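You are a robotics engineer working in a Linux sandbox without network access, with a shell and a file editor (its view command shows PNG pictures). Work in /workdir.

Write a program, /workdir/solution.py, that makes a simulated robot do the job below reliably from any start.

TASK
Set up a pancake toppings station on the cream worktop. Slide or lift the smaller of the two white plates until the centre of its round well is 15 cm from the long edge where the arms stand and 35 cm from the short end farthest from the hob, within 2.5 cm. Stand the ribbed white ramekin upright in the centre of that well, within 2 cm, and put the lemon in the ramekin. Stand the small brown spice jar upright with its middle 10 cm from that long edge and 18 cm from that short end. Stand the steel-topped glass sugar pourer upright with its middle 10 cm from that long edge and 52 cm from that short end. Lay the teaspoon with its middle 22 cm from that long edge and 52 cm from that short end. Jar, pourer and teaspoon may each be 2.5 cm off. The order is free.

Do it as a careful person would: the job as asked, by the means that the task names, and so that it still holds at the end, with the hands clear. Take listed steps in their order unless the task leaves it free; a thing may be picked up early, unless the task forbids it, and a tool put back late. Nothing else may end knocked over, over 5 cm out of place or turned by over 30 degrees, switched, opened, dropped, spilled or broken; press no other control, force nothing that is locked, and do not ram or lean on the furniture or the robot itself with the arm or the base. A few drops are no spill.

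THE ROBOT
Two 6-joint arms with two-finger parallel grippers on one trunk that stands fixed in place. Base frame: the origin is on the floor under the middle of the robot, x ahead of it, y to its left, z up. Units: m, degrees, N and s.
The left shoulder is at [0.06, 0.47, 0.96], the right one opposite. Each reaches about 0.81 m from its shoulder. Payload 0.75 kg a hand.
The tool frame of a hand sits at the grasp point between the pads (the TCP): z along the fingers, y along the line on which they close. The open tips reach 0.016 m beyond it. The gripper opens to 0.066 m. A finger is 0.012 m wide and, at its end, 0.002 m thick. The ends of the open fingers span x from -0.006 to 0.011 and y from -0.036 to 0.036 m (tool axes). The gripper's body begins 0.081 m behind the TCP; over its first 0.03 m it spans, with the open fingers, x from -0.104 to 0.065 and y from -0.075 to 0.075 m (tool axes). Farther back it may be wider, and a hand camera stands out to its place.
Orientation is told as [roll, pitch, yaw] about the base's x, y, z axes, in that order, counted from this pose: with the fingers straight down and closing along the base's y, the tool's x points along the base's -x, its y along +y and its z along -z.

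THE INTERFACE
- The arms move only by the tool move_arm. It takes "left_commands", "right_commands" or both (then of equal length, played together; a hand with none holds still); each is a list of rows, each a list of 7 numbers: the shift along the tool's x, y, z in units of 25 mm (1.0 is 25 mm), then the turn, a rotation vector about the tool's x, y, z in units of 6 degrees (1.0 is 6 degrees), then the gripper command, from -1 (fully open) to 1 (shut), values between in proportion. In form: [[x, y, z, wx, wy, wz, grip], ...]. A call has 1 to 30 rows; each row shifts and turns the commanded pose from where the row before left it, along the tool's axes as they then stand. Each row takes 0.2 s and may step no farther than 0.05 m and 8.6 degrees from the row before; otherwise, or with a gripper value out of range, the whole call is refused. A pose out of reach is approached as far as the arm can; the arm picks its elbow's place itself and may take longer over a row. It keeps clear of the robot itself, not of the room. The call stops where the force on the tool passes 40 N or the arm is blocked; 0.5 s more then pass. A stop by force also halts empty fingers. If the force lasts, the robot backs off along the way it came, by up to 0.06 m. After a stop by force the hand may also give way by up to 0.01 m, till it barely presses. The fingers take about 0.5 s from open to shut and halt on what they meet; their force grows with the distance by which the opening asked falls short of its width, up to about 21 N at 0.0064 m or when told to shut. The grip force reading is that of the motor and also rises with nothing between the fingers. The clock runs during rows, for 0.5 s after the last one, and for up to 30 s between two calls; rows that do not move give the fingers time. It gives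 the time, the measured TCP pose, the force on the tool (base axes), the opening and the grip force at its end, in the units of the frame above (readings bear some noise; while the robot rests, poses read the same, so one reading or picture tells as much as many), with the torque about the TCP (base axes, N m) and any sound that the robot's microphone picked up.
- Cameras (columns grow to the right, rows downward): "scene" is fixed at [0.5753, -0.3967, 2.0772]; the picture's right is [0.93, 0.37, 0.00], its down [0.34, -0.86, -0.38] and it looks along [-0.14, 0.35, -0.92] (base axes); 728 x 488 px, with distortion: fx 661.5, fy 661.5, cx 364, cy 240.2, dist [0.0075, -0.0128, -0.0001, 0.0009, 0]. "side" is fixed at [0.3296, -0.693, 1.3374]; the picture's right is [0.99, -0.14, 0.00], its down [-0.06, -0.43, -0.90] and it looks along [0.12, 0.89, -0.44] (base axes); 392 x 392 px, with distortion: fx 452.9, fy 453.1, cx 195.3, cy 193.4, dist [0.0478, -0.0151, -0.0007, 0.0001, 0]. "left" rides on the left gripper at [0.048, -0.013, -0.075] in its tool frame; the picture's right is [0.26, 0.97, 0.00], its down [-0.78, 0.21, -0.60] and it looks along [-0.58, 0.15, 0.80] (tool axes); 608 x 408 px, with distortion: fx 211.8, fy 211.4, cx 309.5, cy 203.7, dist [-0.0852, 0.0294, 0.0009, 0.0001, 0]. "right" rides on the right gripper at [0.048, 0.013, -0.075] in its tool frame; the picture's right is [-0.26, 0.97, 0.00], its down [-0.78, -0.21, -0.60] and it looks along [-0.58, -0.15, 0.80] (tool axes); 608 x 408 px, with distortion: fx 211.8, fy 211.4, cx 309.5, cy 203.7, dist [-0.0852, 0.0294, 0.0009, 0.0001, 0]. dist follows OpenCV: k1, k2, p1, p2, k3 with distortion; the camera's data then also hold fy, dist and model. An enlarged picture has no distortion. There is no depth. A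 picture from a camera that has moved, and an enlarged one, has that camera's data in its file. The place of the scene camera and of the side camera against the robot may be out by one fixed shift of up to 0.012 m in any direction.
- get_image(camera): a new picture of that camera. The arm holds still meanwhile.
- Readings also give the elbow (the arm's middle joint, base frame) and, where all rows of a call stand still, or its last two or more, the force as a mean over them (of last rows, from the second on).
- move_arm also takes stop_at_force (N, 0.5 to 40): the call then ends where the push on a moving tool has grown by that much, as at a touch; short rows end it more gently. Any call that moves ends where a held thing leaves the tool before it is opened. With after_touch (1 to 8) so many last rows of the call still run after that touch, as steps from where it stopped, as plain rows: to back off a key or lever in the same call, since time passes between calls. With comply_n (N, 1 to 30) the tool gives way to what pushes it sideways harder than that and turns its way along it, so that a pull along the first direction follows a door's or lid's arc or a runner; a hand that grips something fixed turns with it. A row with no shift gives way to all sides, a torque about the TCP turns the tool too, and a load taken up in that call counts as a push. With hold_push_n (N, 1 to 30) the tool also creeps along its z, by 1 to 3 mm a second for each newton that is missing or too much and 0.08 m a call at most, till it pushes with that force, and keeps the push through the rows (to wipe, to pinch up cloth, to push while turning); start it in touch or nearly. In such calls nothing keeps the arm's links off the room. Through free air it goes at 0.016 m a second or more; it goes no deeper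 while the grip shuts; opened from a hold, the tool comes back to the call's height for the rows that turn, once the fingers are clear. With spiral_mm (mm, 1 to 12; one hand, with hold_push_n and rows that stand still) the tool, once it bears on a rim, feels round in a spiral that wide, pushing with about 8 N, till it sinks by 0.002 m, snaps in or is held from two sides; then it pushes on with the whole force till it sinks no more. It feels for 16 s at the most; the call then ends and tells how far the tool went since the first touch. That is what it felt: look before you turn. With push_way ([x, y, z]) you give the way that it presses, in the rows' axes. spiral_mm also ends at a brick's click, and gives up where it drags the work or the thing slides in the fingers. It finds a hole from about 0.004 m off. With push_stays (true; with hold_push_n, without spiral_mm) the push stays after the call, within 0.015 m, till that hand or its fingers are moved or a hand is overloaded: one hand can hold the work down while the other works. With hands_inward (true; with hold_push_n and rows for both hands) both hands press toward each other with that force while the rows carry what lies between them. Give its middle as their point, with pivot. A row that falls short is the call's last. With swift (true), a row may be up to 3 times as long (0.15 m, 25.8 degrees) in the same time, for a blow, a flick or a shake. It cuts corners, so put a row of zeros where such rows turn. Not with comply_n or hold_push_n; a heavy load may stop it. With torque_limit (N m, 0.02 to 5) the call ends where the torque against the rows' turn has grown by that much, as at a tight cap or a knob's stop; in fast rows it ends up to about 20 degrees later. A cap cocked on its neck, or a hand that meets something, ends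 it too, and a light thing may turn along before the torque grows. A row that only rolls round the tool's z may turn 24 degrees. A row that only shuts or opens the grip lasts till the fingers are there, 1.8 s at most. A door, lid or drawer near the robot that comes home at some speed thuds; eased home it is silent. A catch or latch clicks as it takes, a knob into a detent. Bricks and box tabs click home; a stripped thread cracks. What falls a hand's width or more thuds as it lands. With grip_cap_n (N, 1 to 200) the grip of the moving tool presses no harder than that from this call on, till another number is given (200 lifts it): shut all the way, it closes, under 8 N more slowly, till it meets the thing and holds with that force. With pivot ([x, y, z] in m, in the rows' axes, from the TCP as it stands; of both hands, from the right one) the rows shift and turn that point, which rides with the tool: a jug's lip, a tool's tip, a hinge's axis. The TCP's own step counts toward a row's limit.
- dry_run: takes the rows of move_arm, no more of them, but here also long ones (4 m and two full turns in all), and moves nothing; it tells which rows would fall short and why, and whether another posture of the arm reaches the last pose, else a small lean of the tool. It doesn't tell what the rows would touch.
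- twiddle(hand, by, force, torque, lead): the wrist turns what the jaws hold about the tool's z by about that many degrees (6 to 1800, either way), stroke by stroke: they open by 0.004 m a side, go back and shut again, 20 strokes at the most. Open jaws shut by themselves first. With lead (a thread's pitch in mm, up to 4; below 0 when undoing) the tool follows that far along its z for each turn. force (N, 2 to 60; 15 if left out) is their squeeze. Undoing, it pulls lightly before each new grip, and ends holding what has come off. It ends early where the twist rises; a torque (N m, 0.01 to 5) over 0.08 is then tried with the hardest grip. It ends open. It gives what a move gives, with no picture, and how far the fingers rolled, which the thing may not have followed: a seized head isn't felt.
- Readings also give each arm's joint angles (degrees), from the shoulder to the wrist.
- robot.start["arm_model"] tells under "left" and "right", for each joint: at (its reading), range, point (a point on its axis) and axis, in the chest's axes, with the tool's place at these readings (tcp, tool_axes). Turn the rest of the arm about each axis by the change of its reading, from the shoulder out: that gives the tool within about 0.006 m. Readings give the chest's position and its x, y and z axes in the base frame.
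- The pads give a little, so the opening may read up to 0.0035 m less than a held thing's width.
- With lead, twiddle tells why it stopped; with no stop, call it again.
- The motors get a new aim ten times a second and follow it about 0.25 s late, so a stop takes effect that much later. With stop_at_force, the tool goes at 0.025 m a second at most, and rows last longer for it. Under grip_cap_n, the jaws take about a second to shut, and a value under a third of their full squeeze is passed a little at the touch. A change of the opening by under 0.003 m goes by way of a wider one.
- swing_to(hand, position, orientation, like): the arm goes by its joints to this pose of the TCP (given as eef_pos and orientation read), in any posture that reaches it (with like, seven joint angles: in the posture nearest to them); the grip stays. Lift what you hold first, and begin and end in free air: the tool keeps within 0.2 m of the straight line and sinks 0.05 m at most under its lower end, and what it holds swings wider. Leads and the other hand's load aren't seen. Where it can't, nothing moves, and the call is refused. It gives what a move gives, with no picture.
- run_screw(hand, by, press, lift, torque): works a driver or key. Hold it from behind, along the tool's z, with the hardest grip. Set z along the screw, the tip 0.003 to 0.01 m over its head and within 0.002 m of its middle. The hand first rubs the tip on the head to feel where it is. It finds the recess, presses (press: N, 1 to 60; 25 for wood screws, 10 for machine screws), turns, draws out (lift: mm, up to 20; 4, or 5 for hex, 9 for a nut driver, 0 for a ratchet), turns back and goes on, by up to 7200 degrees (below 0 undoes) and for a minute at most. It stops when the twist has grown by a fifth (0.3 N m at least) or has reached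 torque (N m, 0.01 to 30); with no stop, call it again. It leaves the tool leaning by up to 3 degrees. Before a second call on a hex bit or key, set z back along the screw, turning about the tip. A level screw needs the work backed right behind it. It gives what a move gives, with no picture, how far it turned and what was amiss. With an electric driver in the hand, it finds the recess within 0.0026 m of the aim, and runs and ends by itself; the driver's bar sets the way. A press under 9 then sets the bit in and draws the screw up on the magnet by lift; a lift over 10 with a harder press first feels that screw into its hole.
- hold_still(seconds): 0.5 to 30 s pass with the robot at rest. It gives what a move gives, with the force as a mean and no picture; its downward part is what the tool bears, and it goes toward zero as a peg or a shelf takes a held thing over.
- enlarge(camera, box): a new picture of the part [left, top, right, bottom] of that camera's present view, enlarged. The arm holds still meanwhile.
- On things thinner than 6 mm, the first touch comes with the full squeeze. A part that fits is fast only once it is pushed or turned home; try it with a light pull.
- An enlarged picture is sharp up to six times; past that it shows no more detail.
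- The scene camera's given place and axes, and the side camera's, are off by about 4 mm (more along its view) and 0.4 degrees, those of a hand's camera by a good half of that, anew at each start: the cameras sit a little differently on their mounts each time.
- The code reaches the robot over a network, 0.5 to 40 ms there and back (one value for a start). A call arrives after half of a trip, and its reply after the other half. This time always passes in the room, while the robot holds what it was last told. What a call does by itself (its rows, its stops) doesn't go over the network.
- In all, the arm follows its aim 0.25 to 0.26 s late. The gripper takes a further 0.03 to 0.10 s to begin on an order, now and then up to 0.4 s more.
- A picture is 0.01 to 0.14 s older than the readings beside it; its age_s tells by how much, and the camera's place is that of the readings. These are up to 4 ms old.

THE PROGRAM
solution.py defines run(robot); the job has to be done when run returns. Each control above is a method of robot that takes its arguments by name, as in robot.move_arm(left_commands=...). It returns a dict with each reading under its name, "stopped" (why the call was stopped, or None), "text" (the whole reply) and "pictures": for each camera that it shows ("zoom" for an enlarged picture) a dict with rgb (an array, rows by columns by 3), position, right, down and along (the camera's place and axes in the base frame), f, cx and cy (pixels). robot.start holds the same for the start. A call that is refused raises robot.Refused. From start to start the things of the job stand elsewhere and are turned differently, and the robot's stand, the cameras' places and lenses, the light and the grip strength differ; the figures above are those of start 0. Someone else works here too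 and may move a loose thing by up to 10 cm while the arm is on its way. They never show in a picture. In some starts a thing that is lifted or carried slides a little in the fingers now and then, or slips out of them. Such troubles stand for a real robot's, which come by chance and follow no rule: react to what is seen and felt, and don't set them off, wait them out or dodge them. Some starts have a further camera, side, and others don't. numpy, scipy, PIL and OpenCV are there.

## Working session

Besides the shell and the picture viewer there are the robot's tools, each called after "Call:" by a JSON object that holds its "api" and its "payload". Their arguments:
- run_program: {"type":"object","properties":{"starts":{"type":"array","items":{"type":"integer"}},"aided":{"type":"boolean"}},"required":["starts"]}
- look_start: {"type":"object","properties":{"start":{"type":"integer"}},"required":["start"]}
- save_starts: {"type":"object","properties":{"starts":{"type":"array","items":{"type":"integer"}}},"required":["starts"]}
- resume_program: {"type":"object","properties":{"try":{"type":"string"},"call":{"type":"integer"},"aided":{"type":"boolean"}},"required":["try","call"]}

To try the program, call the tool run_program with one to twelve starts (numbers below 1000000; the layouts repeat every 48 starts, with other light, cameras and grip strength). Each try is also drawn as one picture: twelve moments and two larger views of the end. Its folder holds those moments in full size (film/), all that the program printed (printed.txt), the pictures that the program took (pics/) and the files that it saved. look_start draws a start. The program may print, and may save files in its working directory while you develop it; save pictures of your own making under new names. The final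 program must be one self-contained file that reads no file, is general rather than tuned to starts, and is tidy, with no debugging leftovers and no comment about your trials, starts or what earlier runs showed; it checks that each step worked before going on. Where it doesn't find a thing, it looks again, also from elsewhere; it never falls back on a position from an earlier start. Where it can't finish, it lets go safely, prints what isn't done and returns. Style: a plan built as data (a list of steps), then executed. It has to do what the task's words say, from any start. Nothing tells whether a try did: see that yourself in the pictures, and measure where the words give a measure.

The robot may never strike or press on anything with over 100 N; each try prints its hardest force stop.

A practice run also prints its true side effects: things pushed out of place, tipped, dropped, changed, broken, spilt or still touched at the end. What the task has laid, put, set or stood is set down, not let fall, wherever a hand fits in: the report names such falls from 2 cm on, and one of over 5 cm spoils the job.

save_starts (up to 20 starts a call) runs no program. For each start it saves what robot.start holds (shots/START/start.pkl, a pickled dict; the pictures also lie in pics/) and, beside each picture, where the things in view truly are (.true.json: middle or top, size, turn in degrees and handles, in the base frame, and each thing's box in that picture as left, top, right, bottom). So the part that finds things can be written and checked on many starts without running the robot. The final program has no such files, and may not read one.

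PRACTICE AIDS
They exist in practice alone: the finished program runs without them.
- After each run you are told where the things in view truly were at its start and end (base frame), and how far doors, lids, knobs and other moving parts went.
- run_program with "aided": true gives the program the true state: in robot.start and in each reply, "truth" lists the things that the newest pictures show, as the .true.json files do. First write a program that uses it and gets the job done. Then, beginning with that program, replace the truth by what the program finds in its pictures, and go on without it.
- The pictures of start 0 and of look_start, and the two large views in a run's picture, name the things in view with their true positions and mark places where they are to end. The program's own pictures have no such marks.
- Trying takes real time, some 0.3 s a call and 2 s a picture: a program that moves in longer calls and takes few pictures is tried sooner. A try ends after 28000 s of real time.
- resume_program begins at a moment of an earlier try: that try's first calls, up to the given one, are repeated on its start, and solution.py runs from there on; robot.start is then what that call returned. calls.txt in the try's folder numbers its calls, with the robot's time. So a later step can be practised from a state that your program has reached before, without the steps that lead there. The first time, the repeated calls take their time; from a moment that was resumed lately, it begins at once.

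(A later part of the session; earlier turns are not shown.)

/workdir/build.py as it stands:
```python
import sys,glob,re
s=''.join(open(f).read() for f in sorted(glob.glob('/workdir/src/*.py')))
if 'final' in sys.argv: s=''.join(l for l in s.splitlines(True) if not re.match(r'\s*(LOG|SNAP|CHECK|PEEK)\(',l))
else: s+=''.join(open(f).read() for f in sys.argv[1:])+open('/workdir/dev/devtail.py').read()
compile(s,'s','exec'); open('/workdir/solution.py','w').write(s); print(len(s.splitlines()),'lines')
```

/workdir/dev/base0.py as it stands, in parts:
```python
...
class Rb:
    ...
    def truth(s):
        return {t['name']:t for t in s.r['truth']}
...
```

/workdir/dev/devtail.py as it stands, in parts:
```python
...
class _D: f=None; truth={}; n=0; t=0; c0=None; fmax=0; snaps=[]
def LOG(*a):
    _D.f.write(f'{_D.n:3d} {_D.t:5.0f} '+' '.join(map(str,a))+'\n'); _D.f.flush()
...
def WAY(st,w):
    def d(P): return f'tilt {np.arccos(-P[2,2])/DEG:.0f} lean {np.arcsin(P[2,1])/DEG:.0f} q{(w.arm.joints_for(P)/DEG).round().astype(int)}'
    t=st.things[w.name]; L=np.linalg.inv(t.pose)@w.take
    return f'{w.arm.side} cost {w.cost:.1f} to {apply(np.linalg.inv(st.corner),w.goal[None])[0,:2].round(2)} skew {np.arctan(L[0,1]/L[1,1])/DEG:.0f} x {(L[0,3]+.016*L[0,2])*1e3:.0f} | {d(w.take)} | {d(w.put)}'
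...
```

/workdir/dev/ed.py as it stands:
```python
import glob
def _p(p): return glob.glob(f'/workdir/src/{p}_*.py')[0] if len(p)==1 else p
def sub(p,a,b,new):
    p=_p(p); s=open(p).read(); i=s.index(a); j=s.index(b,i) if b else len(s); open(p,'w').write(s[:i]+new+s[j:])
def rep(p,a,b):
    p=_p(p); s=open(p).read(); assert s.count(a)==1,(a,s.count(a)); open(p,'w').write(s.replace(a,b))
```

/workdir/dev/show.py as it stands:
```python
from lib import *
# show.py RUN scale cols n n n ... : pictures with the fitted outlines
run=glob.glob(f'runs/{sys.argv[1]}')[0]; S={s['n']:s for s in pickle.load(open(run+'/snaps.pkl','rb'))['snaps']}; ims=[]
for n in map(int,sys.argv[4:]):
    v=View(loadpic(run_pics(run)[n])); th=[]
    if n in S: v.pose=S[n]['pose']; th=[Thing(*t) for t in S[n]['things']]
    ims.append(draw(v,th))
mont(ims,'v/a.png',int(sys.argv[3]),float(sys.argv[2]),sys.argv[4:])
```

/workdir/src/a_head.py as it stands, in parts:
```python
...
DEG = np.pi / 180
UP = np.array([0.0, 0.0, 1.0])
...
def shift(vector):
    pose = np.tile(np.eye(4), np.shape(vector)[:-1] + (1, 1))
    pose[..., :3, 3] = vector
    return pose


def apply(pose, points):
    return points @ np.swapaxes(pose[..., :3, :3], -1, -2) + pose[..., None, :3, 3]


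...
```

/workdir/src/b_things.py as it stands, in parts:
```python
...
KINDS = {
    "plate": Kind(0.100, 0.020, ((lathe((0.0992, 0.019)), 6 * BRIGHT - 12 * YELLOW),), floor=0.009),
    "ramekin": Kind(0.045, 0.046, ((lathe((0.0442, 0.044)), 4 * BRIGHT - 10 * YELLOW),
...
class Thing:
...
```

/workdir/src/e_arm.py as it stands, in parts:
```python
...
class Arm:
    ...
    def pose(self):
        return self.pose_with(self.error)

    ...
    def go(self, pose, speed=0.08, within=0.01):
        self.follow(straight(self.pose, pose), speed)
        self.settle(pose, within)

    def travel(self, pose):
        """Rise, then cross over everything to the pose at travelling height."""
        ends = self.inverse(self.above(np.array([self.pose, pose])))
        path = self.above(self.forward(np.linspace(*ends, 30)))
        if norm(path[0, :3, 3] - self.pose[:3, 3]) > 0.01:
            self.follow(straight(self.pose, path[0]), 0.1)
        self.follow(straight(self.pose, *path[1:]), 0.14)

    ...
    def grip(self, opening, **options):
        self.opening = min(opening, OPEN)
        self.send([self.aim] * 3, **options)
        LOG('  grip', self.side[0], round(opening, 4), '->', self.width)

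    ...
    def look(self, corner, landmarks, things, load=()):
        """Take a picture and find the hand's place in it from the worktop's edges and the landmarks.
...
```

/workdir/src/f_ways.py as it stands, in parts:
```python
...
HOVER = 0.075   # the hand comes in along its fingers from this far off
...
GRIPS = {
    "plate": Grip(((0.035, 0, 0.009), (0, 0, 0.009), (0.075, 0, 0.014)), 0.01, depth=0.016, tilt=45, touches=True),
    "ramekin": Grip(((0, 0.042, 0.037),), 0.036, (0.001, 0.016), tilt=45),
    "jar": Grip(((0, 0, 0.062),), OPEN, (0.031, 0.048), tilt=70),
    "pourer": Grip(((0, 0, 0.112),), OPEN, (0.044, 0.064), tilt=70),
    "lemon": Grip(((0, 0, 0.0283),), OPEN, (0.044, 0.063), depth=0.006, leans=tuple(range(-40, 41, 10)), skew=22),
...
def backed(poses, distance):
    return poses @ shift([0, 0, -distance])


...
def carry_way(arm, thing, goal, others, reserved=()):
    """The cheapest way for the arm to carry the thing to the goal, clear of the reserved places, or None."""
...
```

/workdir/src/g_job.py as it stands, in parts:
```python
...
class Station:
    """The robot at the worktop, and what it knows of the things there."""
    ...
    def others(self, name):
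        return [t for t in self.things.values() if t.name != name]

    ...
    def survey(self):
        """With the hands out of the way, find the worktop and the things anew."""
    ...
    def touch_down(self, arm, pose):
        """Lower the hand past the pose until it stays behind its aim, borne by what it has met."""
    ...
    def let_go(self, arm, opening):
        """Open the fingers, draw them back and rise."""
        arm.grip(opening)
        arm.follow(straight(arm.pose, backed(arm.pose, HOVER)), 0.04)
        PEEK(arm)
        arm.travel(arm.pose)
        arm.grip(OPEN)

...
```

```bash
cd /workdir && cat > lg <<'E'
#!/bin/bash
# lg RUN PATTERN [from to]
for d in runs/$1; do echo "== $d"; awk -v a=${3:-0} -v b=${4:-9999} '($1+0>=a && $1+0<=b) || $1+0==0' $d/log.txt | grep -E "$2" | sed -E 's/^ *([0-9]+) +[0-9]+ /\1 /; s/  */ /g; s/\. / /g; s/\[ /[/g; s/\.? ?\]/]/g; s/stopped in //; s/\(the readings.*//; s/; the commanded pose.*//' | cut -c1-${W:-200}; done
E
chmod +x lg; ./lg '007_start5' 'STEP|SETB|STOP|peek|SURV|SOUND|in hand|grip . 0(.062)? '; ./lg '007_start0' 'STEP|SETB|STOP|SOUND|peek sp|grip . 0 '
```

```text
== runs/007_start5
10 SURVEY plate [110 450 0] e[0 0] ramekin [82 154 0] e[0 1] jar [202 105 0] e[1 -1] pourer [202 677 0] e[0 0] lemon [381 128 0] e[3 0] y4 spoon [311 439 0] e[0 0] y0
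10 STEP plate left cost 0.4 to [0.15 0.35] skew 48 x 15 | tilt 25 lean 0 q[-48 -52 81 -1 35 -1] | tilt 25 lean 0 q[-52 -32 45 1 51 -5]
17 SETBACK the plate is not where it was
20 peek plate [0.496, 0.15, 0.86] tilt 0 yaw -172.0 [0.85, 0.87] hand [0.385 0.112 0.985] w 0.066
25 SURVEY plate [196 500 0] e[0 0] ramekin [82 154 0] e[0 1] jar [202 105 0] e[1 -1] pourer [202 677 0] e[0 0] lemon [381 128 0] e[3 0] y3 spoon [311 439 0] e[0 0] y0
25 STEP plate left cost 0.3 to [0.15 0.35] skew 57 x -9 | tilt 20 lean 0 q[-37 -47 72 -10 45 24] | tilt 20 lean 0 q[-53 -31 43 -2 57 4]
38 peek plate [0.497, 0.149, 0.86] tilt 0 yaw -171.0 [0.85, 0.87] hand [0.484 0.121 0.873] w 0.0101
44 peek plate [0.463, 0.003, 0.86] tilt 0 yaw -168.0 [0.85, 0.87] hand [0.436 -0.006 0.966] w 0.0099
49 SURVEY plate [163 354 0] e[0 1] ramekin [82 154 0] e[0 1] jar [202 105 0] e[1 -1] pourer [202 677 0] e[0 0] lemon [381 128 0] e[3 0] y3 spoon [311 439 0] e[0 0] y0
49 STEP ramekin right cost 0.3 to [0.16 0.35] skew -20 x 22 | tilt 20 lean 0 q[40 -70 105 -15 36 29] | tilt 20 lean 0 q[50 -35 44 -15 63 35]
60 peek ramekin [0.382, -0.197, 0.873] tilt 0 yaw -107.0 [0.85, 0.896] hand [0.397 -0.238 0.891] w 0.0361
61 grip r 0 -> 0.0044
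63 peek ramekin [0.382, -0.199, 0.889] tilt 1 yaw -107.0 [0.864, 0.913] hand [0.396 -0.238 0.907] w 0.0044
65 peek ramekin [0.449, -0.052, 0.904] tilt 2 yaw -107.0 [0.878, 0.929] hand [0.463 -0.09 0.922] w 0.0044
67 peek ramekin [0.464, 0.003, 0.905] tilt 2 yaw -106.0 [0.88, 0.93] hand [0.478 -0.034 0.923] w 0.0044
72 peek ramekin [0.469, 0.003, 0.879] tilt 0 yaw -107.0 [0.856, 0.902] hand [0.483 -0.035 0.895] w 0.0044
75 peek ramekin [0.469, 0.003, 0.879] tilt 0 yaw -107.0 [0.856, 0.902] hand [0.459 -0.046 0.958] w 0.0363
80 SURVEY plate [163 354 0] e[0 1] ramekin [169 353 9] e[0 0] jar [202 105 0] e[1 -1] pourer [202 677 0] e[0 0] lemon [381 128 0] e[3 0] y3 spoon [311 439 0] e[0 0] y0
80 STEP jar right cost 0.0 to [0.1 0.18] skew -50 x 3 | tilt 5 lean 0 q[28 -51 67 -1 69 -21] | tilt 5 lean 0 q[43 -58 79 -2 64 -17]
90 peek jar [0.501, -0.244, 0.9] tilt 0 yaw 158.0 [0.85, 0.95] hand [0.505 -0.24 0.911] w 0.066
91 grip r 0 -> 0.0412
94 peek jar [0.501, -0.243, 0.919] tilt 0 yaw 157.0 [0.869, 0.969] hand [0.505 -0.239 0.93] w 0.0412
96 peek jar [0.446, -0.208, 0.92] tilt 1 yaw 162.0 [0.869, 0.97] hand [0.45 -0.205 0.93] w 0.0412
98 peek jar [0.399, -0.17, 0.922] tilt 0 yaw 167.0 [0.872, 0.972] hand [0.401 -0.166 0.934] w 0.0412
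103 peek jar [0.401, -0.171, 0.9] tilt 0 yaw 167.0 [0.85, 0.95] hand [0.404 -0.167 0.911] w 0.0412
106 peek jar [0.401, -0.171, 0.9] tilt 0 yaw 167.0 [0.85, 0.95] hand [0.401 -0.173 0.982] w 0.066
111 SURVEY plate [163 354 0] e[0 1] ramekin [169 353 9] e[0 0] jar [101 179 0] e[0 0] pourer [202 677 0] e[0 0] lemon [381 128 0] e[3 0] y3 spoon [311 439 0] e[0 0] y0
111 STEP lemon right cost 0.9 to [0.17 0.35] skew 0 x 9 | tilt 40 lean 0 q[27 -33 50 -26 36 36] | tilt 20 lean 0 q[51 -31 36 -5 65 7]
126 peek lemon [0.678, -0.222, 0.878] tilt 0 yaw 3.0 [0.85, 0.907] hand [0.679 -0.224 0.887] w 0.066
127 grip r 0 -> 0.0524
130 peek lemon [0.68, -0.225, 0.896] tilt 1 yaw 3.0 [0.867, 0.925] hand [0.681 -0.224 0.905] w 0.0524
133 peek lemon [0.488, -0.045, 0.957] tilt 16 yaw 36.0 [0.917, 0.996] hand [0.491 -0.042 0.964] w 0.0524
135 peek lemon [0.466, -0.001, 0.95] tilt 20 yaw 39.0 [0.907, 0.992] hand [0.47 0.002 0.957] w 0.0522
135 lemon in hand [[5.2 2.8 5.5]] [[5.2 2.8 5.5]] 0.32
139 peek lemon [0.47, 0.002, 0.904] tilt 24 yaw 39.0 [0.86, 0.949] hand [0.473 0.005 0.911] w 0.0522
140 grip r 0.062 -> 0.0621
142 peek lemon [0.471, 0.002, 0.896] tilt 35 yaw 38.0 [0.847, 0.946] hand [0.458 -0.019 0.975] w 0.0621
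147 SURVEY plate [163 354 0] e[0 1] ramekin [171 352 9] e[-1 0] jar [101 179 0] e[0 0] pourer [202 677 0] e[0 0] lemon [167 353 20] e[-4 1] y-7 spoon [311 439 0] e[0 0] y0
147 STEP spoon left cost 1.7 to [0.22 0.52] skew -30 x -18 | tilt 30 lean 0 q[-29 -28 40 -19 51 39] | tilt 30 lean 0 q[-37 -55 89 18 26 -33]
159 peek spoon [0.611, 0.089, 0.857] tilt 0 yaw -90.0 [0.85, 0.864] hand [0.611 0.111 0.868] w 0.0336
160 grip l 0 -> 0.0016
163 peek spoon [0.62, 0.087, 0.878] tilt 87 yaw -69.0 [0.856, 0.9] hand [0.611 0.108 0.885] w 0.0016
165 peek spoon [0.571, 0.153, 0.882] tilt 87 yaw -45.0 [0.86, 0.904] hand [0.553 0.169 0.888] w 0.0016
167 peek spoon [0.518, 0.167, 0.883] tilt 86 yaw -29.0 [0.862, 0.904] hand [0.495 0.179 0.891] w 0.0016
171 peek spoon [0.52, 0.164, 0.861] tilt 87 yaw -29.0 [0.839, 0.883] hand [0.497 0.176 0.869] w 0.0016
174 peek spoon [0.518, 0.157, 0.857] tilt 13 yaw -38.0 [0.847, 0.868] hand [0.462 0.188 0.933] w 0.0336
179 SURVEY plate [163 354 0] e[0 1] ramekin [171 352 9] e[-1 0] jar [101 179 0] e[0 0] pourer [202 677 0] e[0 0] lemon [167 353 20] e[-4 1] y-7 spoon [218 507 0] e[0 0] y1
179 STEP pourer left cost 0.0 to [0.1 0.52] skew 0 x 3 | tilt 0 lean 0 q[-18 -57 67 0 78 -19] | tilt 0 lean 0 q[-42 -59 70 0 77 -23]
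189 peek pourer [0.502, 0.327, 0.917] tilt 0 yaw -78.0 [0.85, 0.985] hand [0.498 0.327 0.965] w 0.0655
190 grip l 0 -> 0.0531
192 peek pourer [0.502, 0.328, 0.931] tilt 1 yaw -78.0 [0.863, 0.999] hand [0.498 0.327 0.979] w 0.0531
194 peek pourer [0.41, 0.227, 0.932] tilt 1 yaw -92.0 [0.865, 1.0] hand [0.407 0.226 0.979] w 0.0531
196 peek pourer [0.405, 0.17, 0.936] tilt 0 yaw -98.0 [0.868, 1.004] hand [0.404 0.17 0.982] w 0.0531
200 peek pourer [0.404, 0.167, 0.918] tilt 0 yaw -99.0 [0.85, 0.986] hand [0.403 0.168 0.963] w 0.0531
203 peek pourer [0.404, 0.167, 0.917] tilt 0 yaw -99.0 [0.85, 0.985] hand [0.402 0.166 1.041] w 0.066
207 SURVEY plate [163 354 0] e[0 1] ramekin [171 352 9] e[-1 0] jar [101 179 0] e[0 0] pourer [104 517 0] e[0 0] lemon [167 353 20] e[-4 1] y-7 spoon [218 507 0] e[0 0] y1
== runs/007_start0
10 STEP plate left cost 0.2 to [0.15 0.35] skew 49 x 14 | tilt 15 lean 0 q[-42 -52 79 -4 50 7] | tilt 15 lean 0 q[-47 -32 43 -3 66 2]
34 STEP ramekin right cost 0.4 to [0.15 0.35] skew -60 x -32 | tilt 25 lean 0 q[41 -58 88 13 35 -26] | tilt 25 lean 0 q[53 -32 41 12 58 -29]
46 grip r 0 -> 0.0049
69 STEP jar right cost 0.0 to [0.1 0.18] skew -30 x 4 | tilt 5 lean 0 q[24 -40 50 0 75 -4] | tilt 5 lean 0 q[46 -53 70 0 66 -1]
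80 grip r 0 -> 0.0413
107 STEP lemon right cost 1.6 to [0.15 0.35] skew 0 x 9 | tilt 46 lean 10 q[38 -27 41 -30 34 58] | tilt 30 lean 0 q[57 -32 40 -14 53 30]
118 grip r 0 -> 0.0529
145 STEP spoon left cost 2.1 to [0.22 0.52] skew -30 x -18 | tilt 30 lean 0 q[-28 -25 35 -21 57 39] | tilt 30 lean 0 q[-30 -57 94 10 26 -21]
159 STOPPED row 4 (left hand): the force on the tool passed its limit at 40 N 
160 STOPPED row 5 (left hand): the force on the tool passed its limit at 40 N 
161 STOPPED row 6 (left hand): the force on the tool passed its limit at 40 N 
162 STOPPED row 4 (left hand): the force on the tool passed its limit at 40 N 
163 STOPPED row 6 (left hand): the force on the tool passed its limit at 40 N 
164 STOPPED row 6 (left hand): the force on the tool passed its limit at 40 N 
165 STOPPED row 6 (left hand): the force on the tool passed its limit at 40 N 
166 STOPPED row 5 (left hand): the force on the tool passed its limit at 40 N 
166 SETBACK the arm does not get on
168 STOPPED row 4 (left hand): the force on the tool passed its limit at 40 N 
170 peek spoon [0.636, 0.035, 0.858] tilt 176 yaw -100.0 [0.847, 0.869] hand [0.583 0.126 0.899] w 0.034
181 STEP pourer left cost 0.0 to [0.1 0.52] skew 20 x 5 | tilt 10 lean 0 q[-17 -47 52 -3 76 3] | tilt 10 lean 0 q[-35 -69 87 -3 64 5]
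193 grip l 0 -> 0.0537
217 STEP spoon left cost 3.6 to [0.22 0.52] skew -40 x -33 | tilt 45 lean 0 q[-28 -22 36 -36 42 50] | tilt 45 lean 0 q[-8 -49 88 -61 52 109]
224 SETBACK the spoon is not where it was
227 peek spoon [0.636, 0.035, 0.858] tilt 176 yaw -100.0 [0.847, 0.869] hand [0.597 0.146 0.946] w 0.0659
238 STEP spoon left cost 3.6 to [0.22 0.52] skew -40 x -33 | tilt 45 lean 0 q[-28 -22 35 -36 43 50] | tilt 45 lean 0 q[-9 -49 88 -61 53 109]
243 SETBACK the spoon is not where it was
257 STEP spoon left cost 3.6 to [0.22 0.52] skew -40 x -33 | tilt 45 lean 0 q[-28 -22 35 -36 43 50] | tilt 45 lean 0 q[-8 -49 88 -61 53 109]
262 SETBACK the spoon is not where it was
276 STEP spoon left cost 3.6 to [0.22 0.52] skew -40 x -33 | tilt 45 lean 0 q[-28 -22 36 -36 42 50] | tilt 45 lean 0 q[-8 -49 88 -61 53 109]
283 SETBACK the spoon is not where it was
286 peek spoon [0.636, 0.035, 0.858] tilt 176 yaw -100.0 [0.847, 0.869] hand [0.6 0.158 0.944] w 0.0659
297 STEP spoon left cost 3.6 to [0.22 0.52] skew -40 x -33 | tilt 45 lean 0 q[-28 -22 35 -36 42 50] | tilt 45 lean 0 q[-8 -49 88 -61 52 109]
302 SETBACK the spoon is not where it was
305 peek spoon [0.636, 0.035, 0.858] tilt 176 yaw -100.0 [0.847, 0.869] hand [0.587 0.173 0.966] w 0.0659
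316 STEP spoon left cost 3.6 to [0.22 0.52] skew -40 x -33 | tilt 45 lean 0 q[-28 -22 36 -35 42 49] | tilt 45 lean 0 q[-8 -49 88 -61 52 109]
323 SETBACK the spoon is not where it was
326 peek spoon [0.636, 0.035, 0.858] tilt 176 yaw -100.0 [0.847, 0.869] hand [0.6 0.162 0.943] w 0.0659
```

View /workdir/runs/007_start5/film.png

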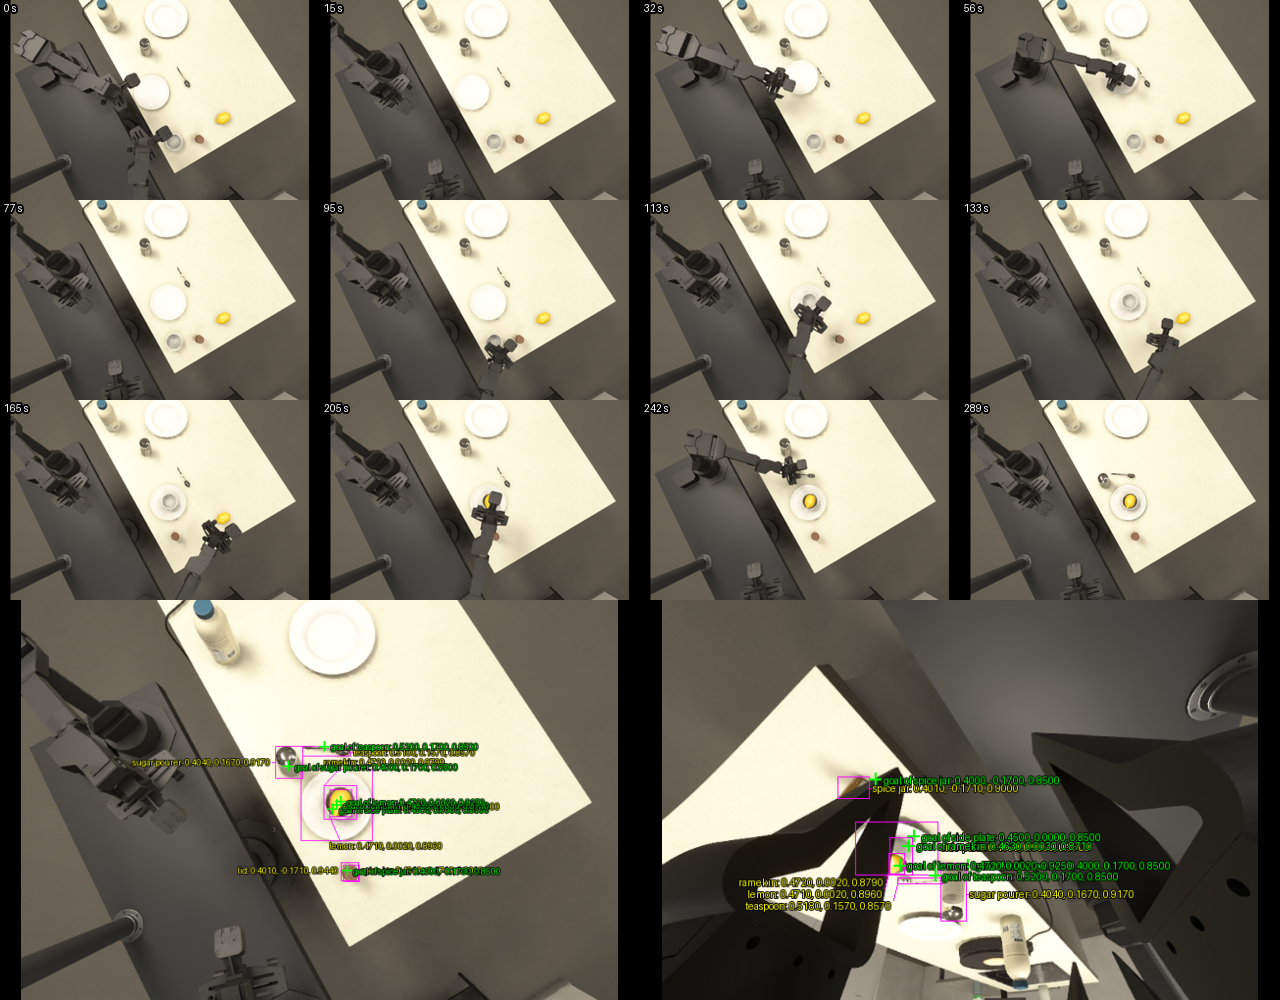

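```bash
cd /workdir && ./lg '007_start0' 'mv|sight|STOPP|CHECK|force' 145 170 | cut -c1-130; ./lg 007_start5 'mv|sight|CHECK|force' 147 163; python3 dev/show.py 007_start5 0.9 3 135 153 159 163 171 207
```

```text
== runs/007_start0
145 mv r [0.14 -0.2 1.1] err [-1.3 1.8 1.5 0.3 -1.1 0.1] q [73 -91 85 -2 95 2] lead [0 0 -0] h [-1 1] 
146 mv l [0.547 0.157 1.036] err [3.7 -1.2 -7.8 0.1 1.5 -0] q [-25 -45 40 -20 73 37] lead [-2 1 7] h [1 -1] 
147 sight spoon moved [-1.6 -3.4 -1] 2 score 0.6
147 CHECK spoon [308 383 -1] e[-1 -2] y2
148 mv l [0.542 0.157 1.037] err [1.6 -0.3 -3.2 -0 0.3 0.1] q [-25 -47 42 -21 73 37] lead [-3 1 10] h [-1 1] 
149 mv l [0.543 0.146 1.036] err [-2.3 0.3 -4.1 0.4 0.4 -0.1] q [-26 -47 43 -19 71 36] lead [-1 1 14] h [0.2 1] 
150 mv l [0.572 0.132 0.93] err [-2.1 -1.5 8.3 -0.4 -0.9 -0.1] q [-26 -39 46 -22 58 41] lead [1 3 6] h [1 -1] 
151 sight spoon moved [2.3 1.9 1] -1 score 0.5
151 CHECK spoon [311 384 0] e[2 -1] y1
152 mv l [0.582 0.12 0.905] err [-0.2 1.3 -0.6 -0 -0 0.1] q [-27 -33 42 -22 57 41] lead [1 1 6] h [1 -1] 
153 sight spoon moved [20.9 -28.6 0.7] -2 score 0.56
153 CHECK spoon [332 356 1] e[0 19] y-2
155 mv l [0.607 0.083 0.889] err [-7 6.5 -16.1 1.7 2.6 0.1] q [-29 -16 15 -18 70 34] lead [-3 1 -5] h [1 -1] 
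156 mv l [0.607 0.083 0.889] err [-6.4 5.9 -16.3 1.2 2.2 0.5] q [-29 -17 17 -19 68 34] lead [-8 1 -17] h [1 -1] 
157 mv l [0.607 0.083 0.889] err [-7.2 5.6 -16.1 1.5 2.7 -0.1] q [-29 -15 14 -19 70 34] lead [-12 2 -29] h [1 -1] 
158 force left 33
158 mv l [0.607 0.083 0.889] err [-7.9 5.6 -16.6 1.5 2.6 -0.2] q [-29 -16 15 -19 69 34] lead [-15 3 -40] h [0.5 -1] 
159 STOPPED row 4 (left hand): the force on the tool passed its limit at 40 N 
160 STOPPED row 5 (left hand): the force on the tool passed its limit at 40 N 
161 STOPPED row 6 (left hand): the force on the tool passed its limit at 40 N 
162 STOPPED row 4 (left hand): the force on the tool passed its limit at 40 N 
163 STOPPED row 6 (left hand): the force on the tool passed its limit at 40 N 
164 STOPPED row 6 (left hand): the force on the tool passed its limit at 40 N 
165 STOPPED row 6 (left hand): the force on the tool passed its limit at 40 N 
166 STOPPED row 5 (left hand): the force on the tool passed its limit at 40 N 
168 STOPPED row 4 (left hand): the force on the tool passed its limit at 40 N 
169 mv l [0.584 0.115 0.947] err [-16.9 3.3 -47.8 2.5 4.7 -0.2] q [-28 -28 33 -19 70 36] lead [2 -0 7] h [-1 1] 
== runs/007_start5
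148 mv l [0.572 0.171 1.036] err [0.3 -3.2 -5.4 0.1 1.1 -0.2] q [-26 -46 41 -18 70 35] lead [-1 1 6] h [1 -1] 
149 sight spoon moved [-2 -3.6 -0.3] 2 score 0.64
149 CHECK spoon [309 435 0] e[-2 -4] y2
150 mv l [0.568 0.159 1.036] err [1.4 1.9 -8 0.7 0.7 -0.1] q [-26 -46 42 -17 69 35] lead [-2 -1 14] h [-0.4 1] 
151 mv l [0.587 0.15 0.931] err [-2.2 -1.4 8.3 -0.8 -0.7 0.1] q [-27 -41 51 -20 53 40] lead [-0 1 5] h [1 1] 
152 sight spoon moved [3.5 1.2 -0.7] -1 score 0.57
152 CHECK spoon [313 437 -1] e[2 -2] y1
153 mv l [0.598 0.138 0.904] err [0.1 -0.2 -1 0.3 -0.4 -0.1] q [-28 -35 46 -19 52 40] lead [-0 1 6] h [1 -1] 
154 sight spoon moved [-0.4 -2 -0.2] 0 score 0.51
154 CHECK spoon [312 435 -1] e[1 -4] y1
156 mv l [0.603 0.127 0.887] err [-1 0.1 0.2 -0 0.3 0.3] q [-28 -32 43 -20 52 39] lead [1 1 6] h [1 -1] 
157 mv l [0.609 0.117 0.869] err [-0.2 2.7 -0.9 -0 0.2 -0.1] q [-29 -28 40 -20 52 39] lead [1 1 6] h [1 -1] contact
158 mv l [0.609 0.117 0.862] err [2.4 1.6 5.7 -0.2 -0.3 0.1] q [-29 -28 39 -19 52 38] lead [1 1 6] h [1 -0.9] contact
161 mv l [0.612 0.116 0.886] err [-1.1 0.3 -8.2 0.6 0.6 -0.2] q [-29 -28 37 -19 54 37] lead [1 1 14] h [-1 -1] 
162 mv l [0.612 0.116 0.886] err [-0.7 -1 -0.8 -0.2 0.2 -0.1] q [-29 -28 37 -19 54 38] lead [2 2 15] h [-1 0.4] Traceback (most recent call last):
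  File "/workdir/dev/show.py", line 5, in <module>
    v=View(loadpic(run_pics(run)[n])); th=[]
                   ~~~~~~~~~~~~~^^^
KeyError: 153
```

View /workdir/v/a.png

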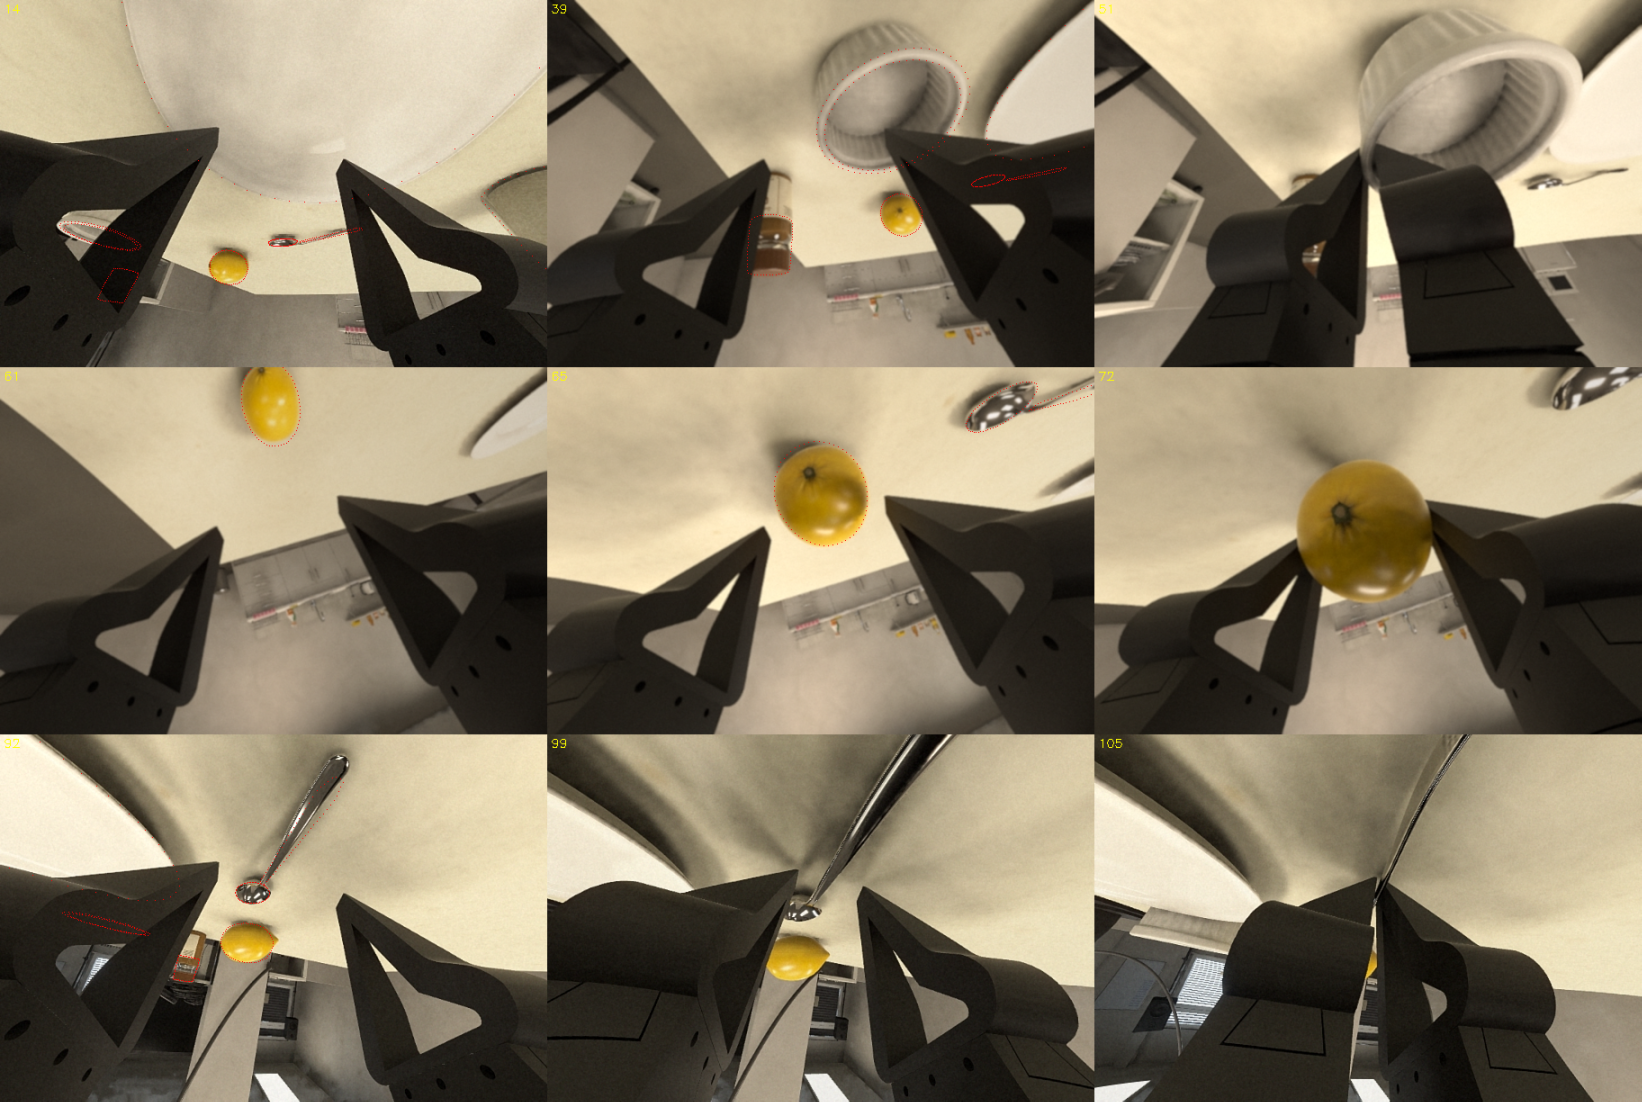

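```bash
cd /workdir && sed -i "s|^run=glob|if os.path.exists('v/a.png'): os.remove('v/a.png')\nrun=glob|" dev/show.py && python3 - <<'E'
import sys; sys.path.append('dev')
from ed import *
rep('b','floor=0.009','floor=0.006')
E
cat > dev/e3.py <<'E'
def run(robot):
    st=Station(robot); st.survey(); arm=st.arms[0]
    for x,cap,w in [(0.046,200,0),(0.046,7,0),(-0.05,4,0),(-0.05,200,0.0065),(-0.035,4,0),(-0.02,4,0),(-0.02,200,0.004),(0.005,4,0),(-0.05,8,0),(-0.05,200,0),(0.012,200,0)]:
        robot.get_image(camera='left'); T=_D.truth['spoon']
        th=st.things['spoon']=Thing('spoon',np.r_[T['centre'][:2],.85]-_D.off,T['yaw']*DEG)
        GRIPS['spoon']=replace(GRIPS['spoon'],points=((x,0,.001),),opening=0.05,skew=60)
        goal=apply(st.corner,np.array([[0.24,0.6,0]]))[0]
        way=carry_way(arm,th,goal,st.others('spoon'))
        if not way: LOG('RES',x,'no way'); continue
        try:
            arm.travel(backed(way.take,HOVER)); arm.go(backed(way.take,0.05)); arm.look(st.corner,st.others(None),st.others(None))
            arm.grip(0.05 if x>0.03 else 0.034); arm.go(backed(way.take,0.025),0.04,within=0.0025); st.touch_down(arm,way.take)
            arm.grip(w,grip_cap_n=cap); w0=arm.width; arm.grip(w); w1=arm.width
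            arm.go(shift(0.02*UP)@arm.pose,0.04,within=0.005); robot.get_image(camera='left'); T1=_D.truth['spoon']
            arm.go(shift(0.02*UP)@way.put,0.06); robot.get_image(camera='left'); T2=_D.truth['spoon']; w2=arm.width
            st.touch_down(arm,way.put); arm.grip(0.05,grip_cap_n=200); st.let_go(arm,0.05)
            LOG('RES',x,cap,w,'tilt0',T['tilt'],'w',w0,w1,w2,'tilt',T1['tilt'],T2['tilt'],'z',T1['centre'][2],T2['centre'][2],'dyaw',T1['yaw']-T['yaw'],WAY(st,way)[30:66])
        except Setback as e:
            LOG('RES',x,cap,w,e); st.let_go(arm,0.05)
E
python3 build.py dev/e3.py
```

```text
1254 lines
```

Call:
{"api": "run_program", "payload": {"starts": [6,27], "aided": true}}

```text
start 6: the program ran to its end; ended at 395 s after 280 calls; force stops 0; side effects: none; picture: runs/008_start6/film.png
truly, at the start (base frame, m): side plate middle [0.41, 0.05, 0.86], turned -180.0 degrees; island worktop top [0.68, 0.4, 0.85], turned -180.0 degrees; ramekin middle [0.354, -0.239, 0.873], turned 174.0 degrees; spice jar middle [0.385, -0.33, 0.9], turned -176.0 degrees; sugar pourer middle [0.664, 0.201, 0.917], turned -107.0 degrees; lemon middle [0.659, -0.246, 0.878], turned 44.0 degrees; teaspoon middle [0.59, 0.128, 0.857], turned -90.0 degrees; lid middle [0.385, -0.33, 0.944], turned -176.0 degrees
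truly, at the end (base frame, m): side plate middle [0.41, 0.05, 0.86], turned -180.0 degrees; island worktop top [0.68, 0.4, 0.85], turned -180.0 degrees; ramekin middle [0.354, -0.239, 0.873], turned 174.0 degrees; spice jar middle [0.385, -0.33, 0.9], turned -176.0 degrees; sugar pourer middle [0.664, 0.201, 0.917], turned -107.0 degrees; lemon middle [0.659, -0.246, 0.878], turned 44.0 degrees; teaspoon middle [0.544, 0.202, 0.857], turned -63.0 degrees; dinner plate middle [0.705, 0.4, 0.861], turned -180.0 degrees; bottle cap middle [0.405, 0.515, 1.056], turned 162.0 degrees; lid middle [0.385, -0.33, 0.944], turned -176.0 degrees; batter bottle middle [0.405, 0.515, 0.956], turned 162.0 degrees

start 27: the program ran to its end; ended at 403 s after 278 calls; force stops 0; side effects: none; picture: runs/008_start27/film.png
truly, at the start (base frame, m): side plate middle [0.41, 0.15, 0.86], turned 180.0 degrees; ramekin middle [0.379, -0.222, 0.873], turned -51.0 degrees; spice jar middle [0.49, -0.215, 0.9], turned -146.0 degrees; sugar pourer middle [0.661, 0.253, 0.917], turned -106.0 degrees; lemon middle [0.596, -0.165, 0.878], turned -142.0 degrees; teaspoon middle [0.623, 0.12, 0.857], turned -90.0 degrees; lid middle [0.49, -0.215, 0.944], turned -146.0 degrees
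truly, at the end (base frame, m): side plate middle [0.41, 0.15, 0.86], turned 180.0 degrees; island worktop top [0.68, 0.5, 0.85], turned 180.0 degrees; ramekin middle [0.379, -0.222, 0.873], turned -51.0 degrees; spice jar middle [0.49, -0.215, 0.9], turned -146.0 degrees; sugar pourer middle [0.661, 0.253, 0.917], turned -106.0 degrees; lemon middle [0.596, -0.165, 0.878], turned -142.0 degrees; teaspoon middle [0.551, 0.312, 0.857], turned -47.0 degrees; dinner plate middle [0.705, 0.5, 0.861], turned 180.0 degrees; bottle cap middle [0.405, 0.615, 1.056], turned 162.0 degrees; batter bottle middle [0.405, 0.615, 0.956], turned 162.0 degrees; lid middle [0.49, -0.215, 0.944], turned -146.0 degrees
```

```bash
cd /workdir && ./lg '008_*' 'RES|CRASH'
```

```text
== runs/008_start27
36 RES 0.046 200 0 tilt0 0 w 0.0078 0.0078 0.0078 tilt 91 91 z 0.884 0.879 dyaw 68.0 kew -40 x 48 | tilt 35 lean 0 q[-33 
59 RES 0.046 7 0 tilt0 13 w 0.0296 0.0296 0.0296 tilt 5 5 z 0.873 0.878 dyaw -1.0 kew 20 x 48 | tilt 35 lean 0 q[-19 -
84 RES -0.05 4 0 tilt0 5 w 0.0085 0.0085 0.0085 tilt 1 1 z 0.872 0.881 dyaw 0.0 kew 0 x -47 | tilt 0 lean 0 q[-21 -5
108 RES -0.05 200 0.0065 tilt0 0 w 0.0085 0.0085 0.0085 tilt 1 1 z 0.872 0.879 dyaw 0.0 kew 0 x -47 | tilt 0 lean 0 q[-18 -5
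132 RES -0.035 4 0 tilt0 0 w 0.032 0.0316 0.0 tilt 0 0 z 0.857 0.857 dyaw 0.0 kew 0 x -32 | tilt 5 lean 0 q[-18 -5
155 RES -0.02 4 0 tilt0 5 w 0.0309 0.0309 0.0 tilt 5 5 z 0.857 0.857 dyaw 0.0 kew 0 x -17 | tilt 15 lean 0 q[-14 -
179 RES -0.02 200 0.004 tilt0 13 w 0.0061 0.0061 0.0061 tilt 13 13 z 0.877 0.879 dyaw -2.0 kew 0 x -17 | tilt 15 lean 0 q[-13 -
204 RES 0.005 4 0 tilt0 13 w 0.0214 0.0214 0.0 tilt 18 18 z 0.857 0.857 dyaw 1.0 kew 10 x 8 | tilt 10 lean 0 q[-19 -4
229 RES -0.05 8 0 tilt0 18 w 0.0275 0.0272 0.0 tilt 18 18 z 0.857 0.857 dyaw 0.0 kew -0 x -47 | tilt 0 lean 0 q[-20 -
254 RES -0.05 200 0 tilt0 18 w 0.0082 0.0082 0.0082 tilt 1 2 z 0.873 0.879 dyaw 0.0 kew -0 x -47 | tilt 0 lean 0 q[-20 -
278 RES 0.012 200 0 tilt0 0 w 0.0014 0.0014 0.0014 tilt 93 92 z 0.884 0.881 dyaw -3.0 kew 10 x 15 | tilt 20 lean 0 q[-16 -
== runs/008_start6
35 RES 0.046 200 0 tilt0 0 w 0.0272 0.0272 0.0272 tilt 8 8 z 0.878 0.88 dyaw 38.0 kew -50 x 48 | tilt 30 lean 0 q[-36 
59 RES 0.046 7 0 tilt0 5 w 0.008 0.008 0.008 tilt 97 96 z 0.88 0.88 dyaw 20.0 kew -20 x 48 | tilt 30 lean 0 q[-29 
84 RES -0.05 4 0 tilt0 18 w 0.0324 0.0324 0.0 tilt 18 18 z 0.857 0.857 dyaw 0.0 kew -0 x -47 | tilt 5 lean 0 q[-26 -
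110 RES -0.05 200 0.0065 tilt0 18 w 0.008 0.008 0.008 tilt 14 13 z 0.881 0.879 dyaw 1.0 kew -0 x -47 | tilt 5 lean 0 q[-24 -
134 RES -0.035 4 0 tilt0 18 w 0.025 0.0248 0.0 tilt 18 18 z 0.857 0.857 dyaw 0.0 kew 0 x -32 | tilt 10 lean 0 q[-27 -
158 RES -0.02 4 0 tilt0 0 w 0.032 0.0318 0.0 tilt 0 0 z 0.857 0.857 dyaw 0.0 kew 0 x -17 | tilt 5 lean 0 q[-28 -4
183 RES -0.02 200 0.004 tilt0 13 w 0.006 0.006 0.006 tilt 13 13 z 0.878 0.879 dyaw -2.0 kew -0 x -17 | tilt 10 lean 0 q[-27 
207 RES 0.005 4 0 tilt0 13 w 0.0054 0.0054 0.0054 tilt 12 14 z 0.879 0.878 dyaw -1.0 kew 0 x 8 | tilt 15 lean 0 q[-27 -43
231 RES -0.05 8 0 tilt0 13 w 0.0256 0.0256 0.0 tilt 13 13 z 0.857 0.857 dyaw 0.0 kew -0 x -47 | tilt 5 lean 0 q[-26 -
256 RES -0.05 200 0 tilt0 3 w 0.008 0.008 0.008 tilt 1 1 z 0.878 0.88 dyaw 0.0 kew 0 x -47 | tilt 0 lean 0 q[-25 -4
280 RES 0.012 200 0 tilt0 0 w 0.0024 0.0024 0.0024 tilt 7 7 z 0.881 0.881 dyaw 11.0 kew -10 x 15 | tilt 20 lean 0 q[-26 
```

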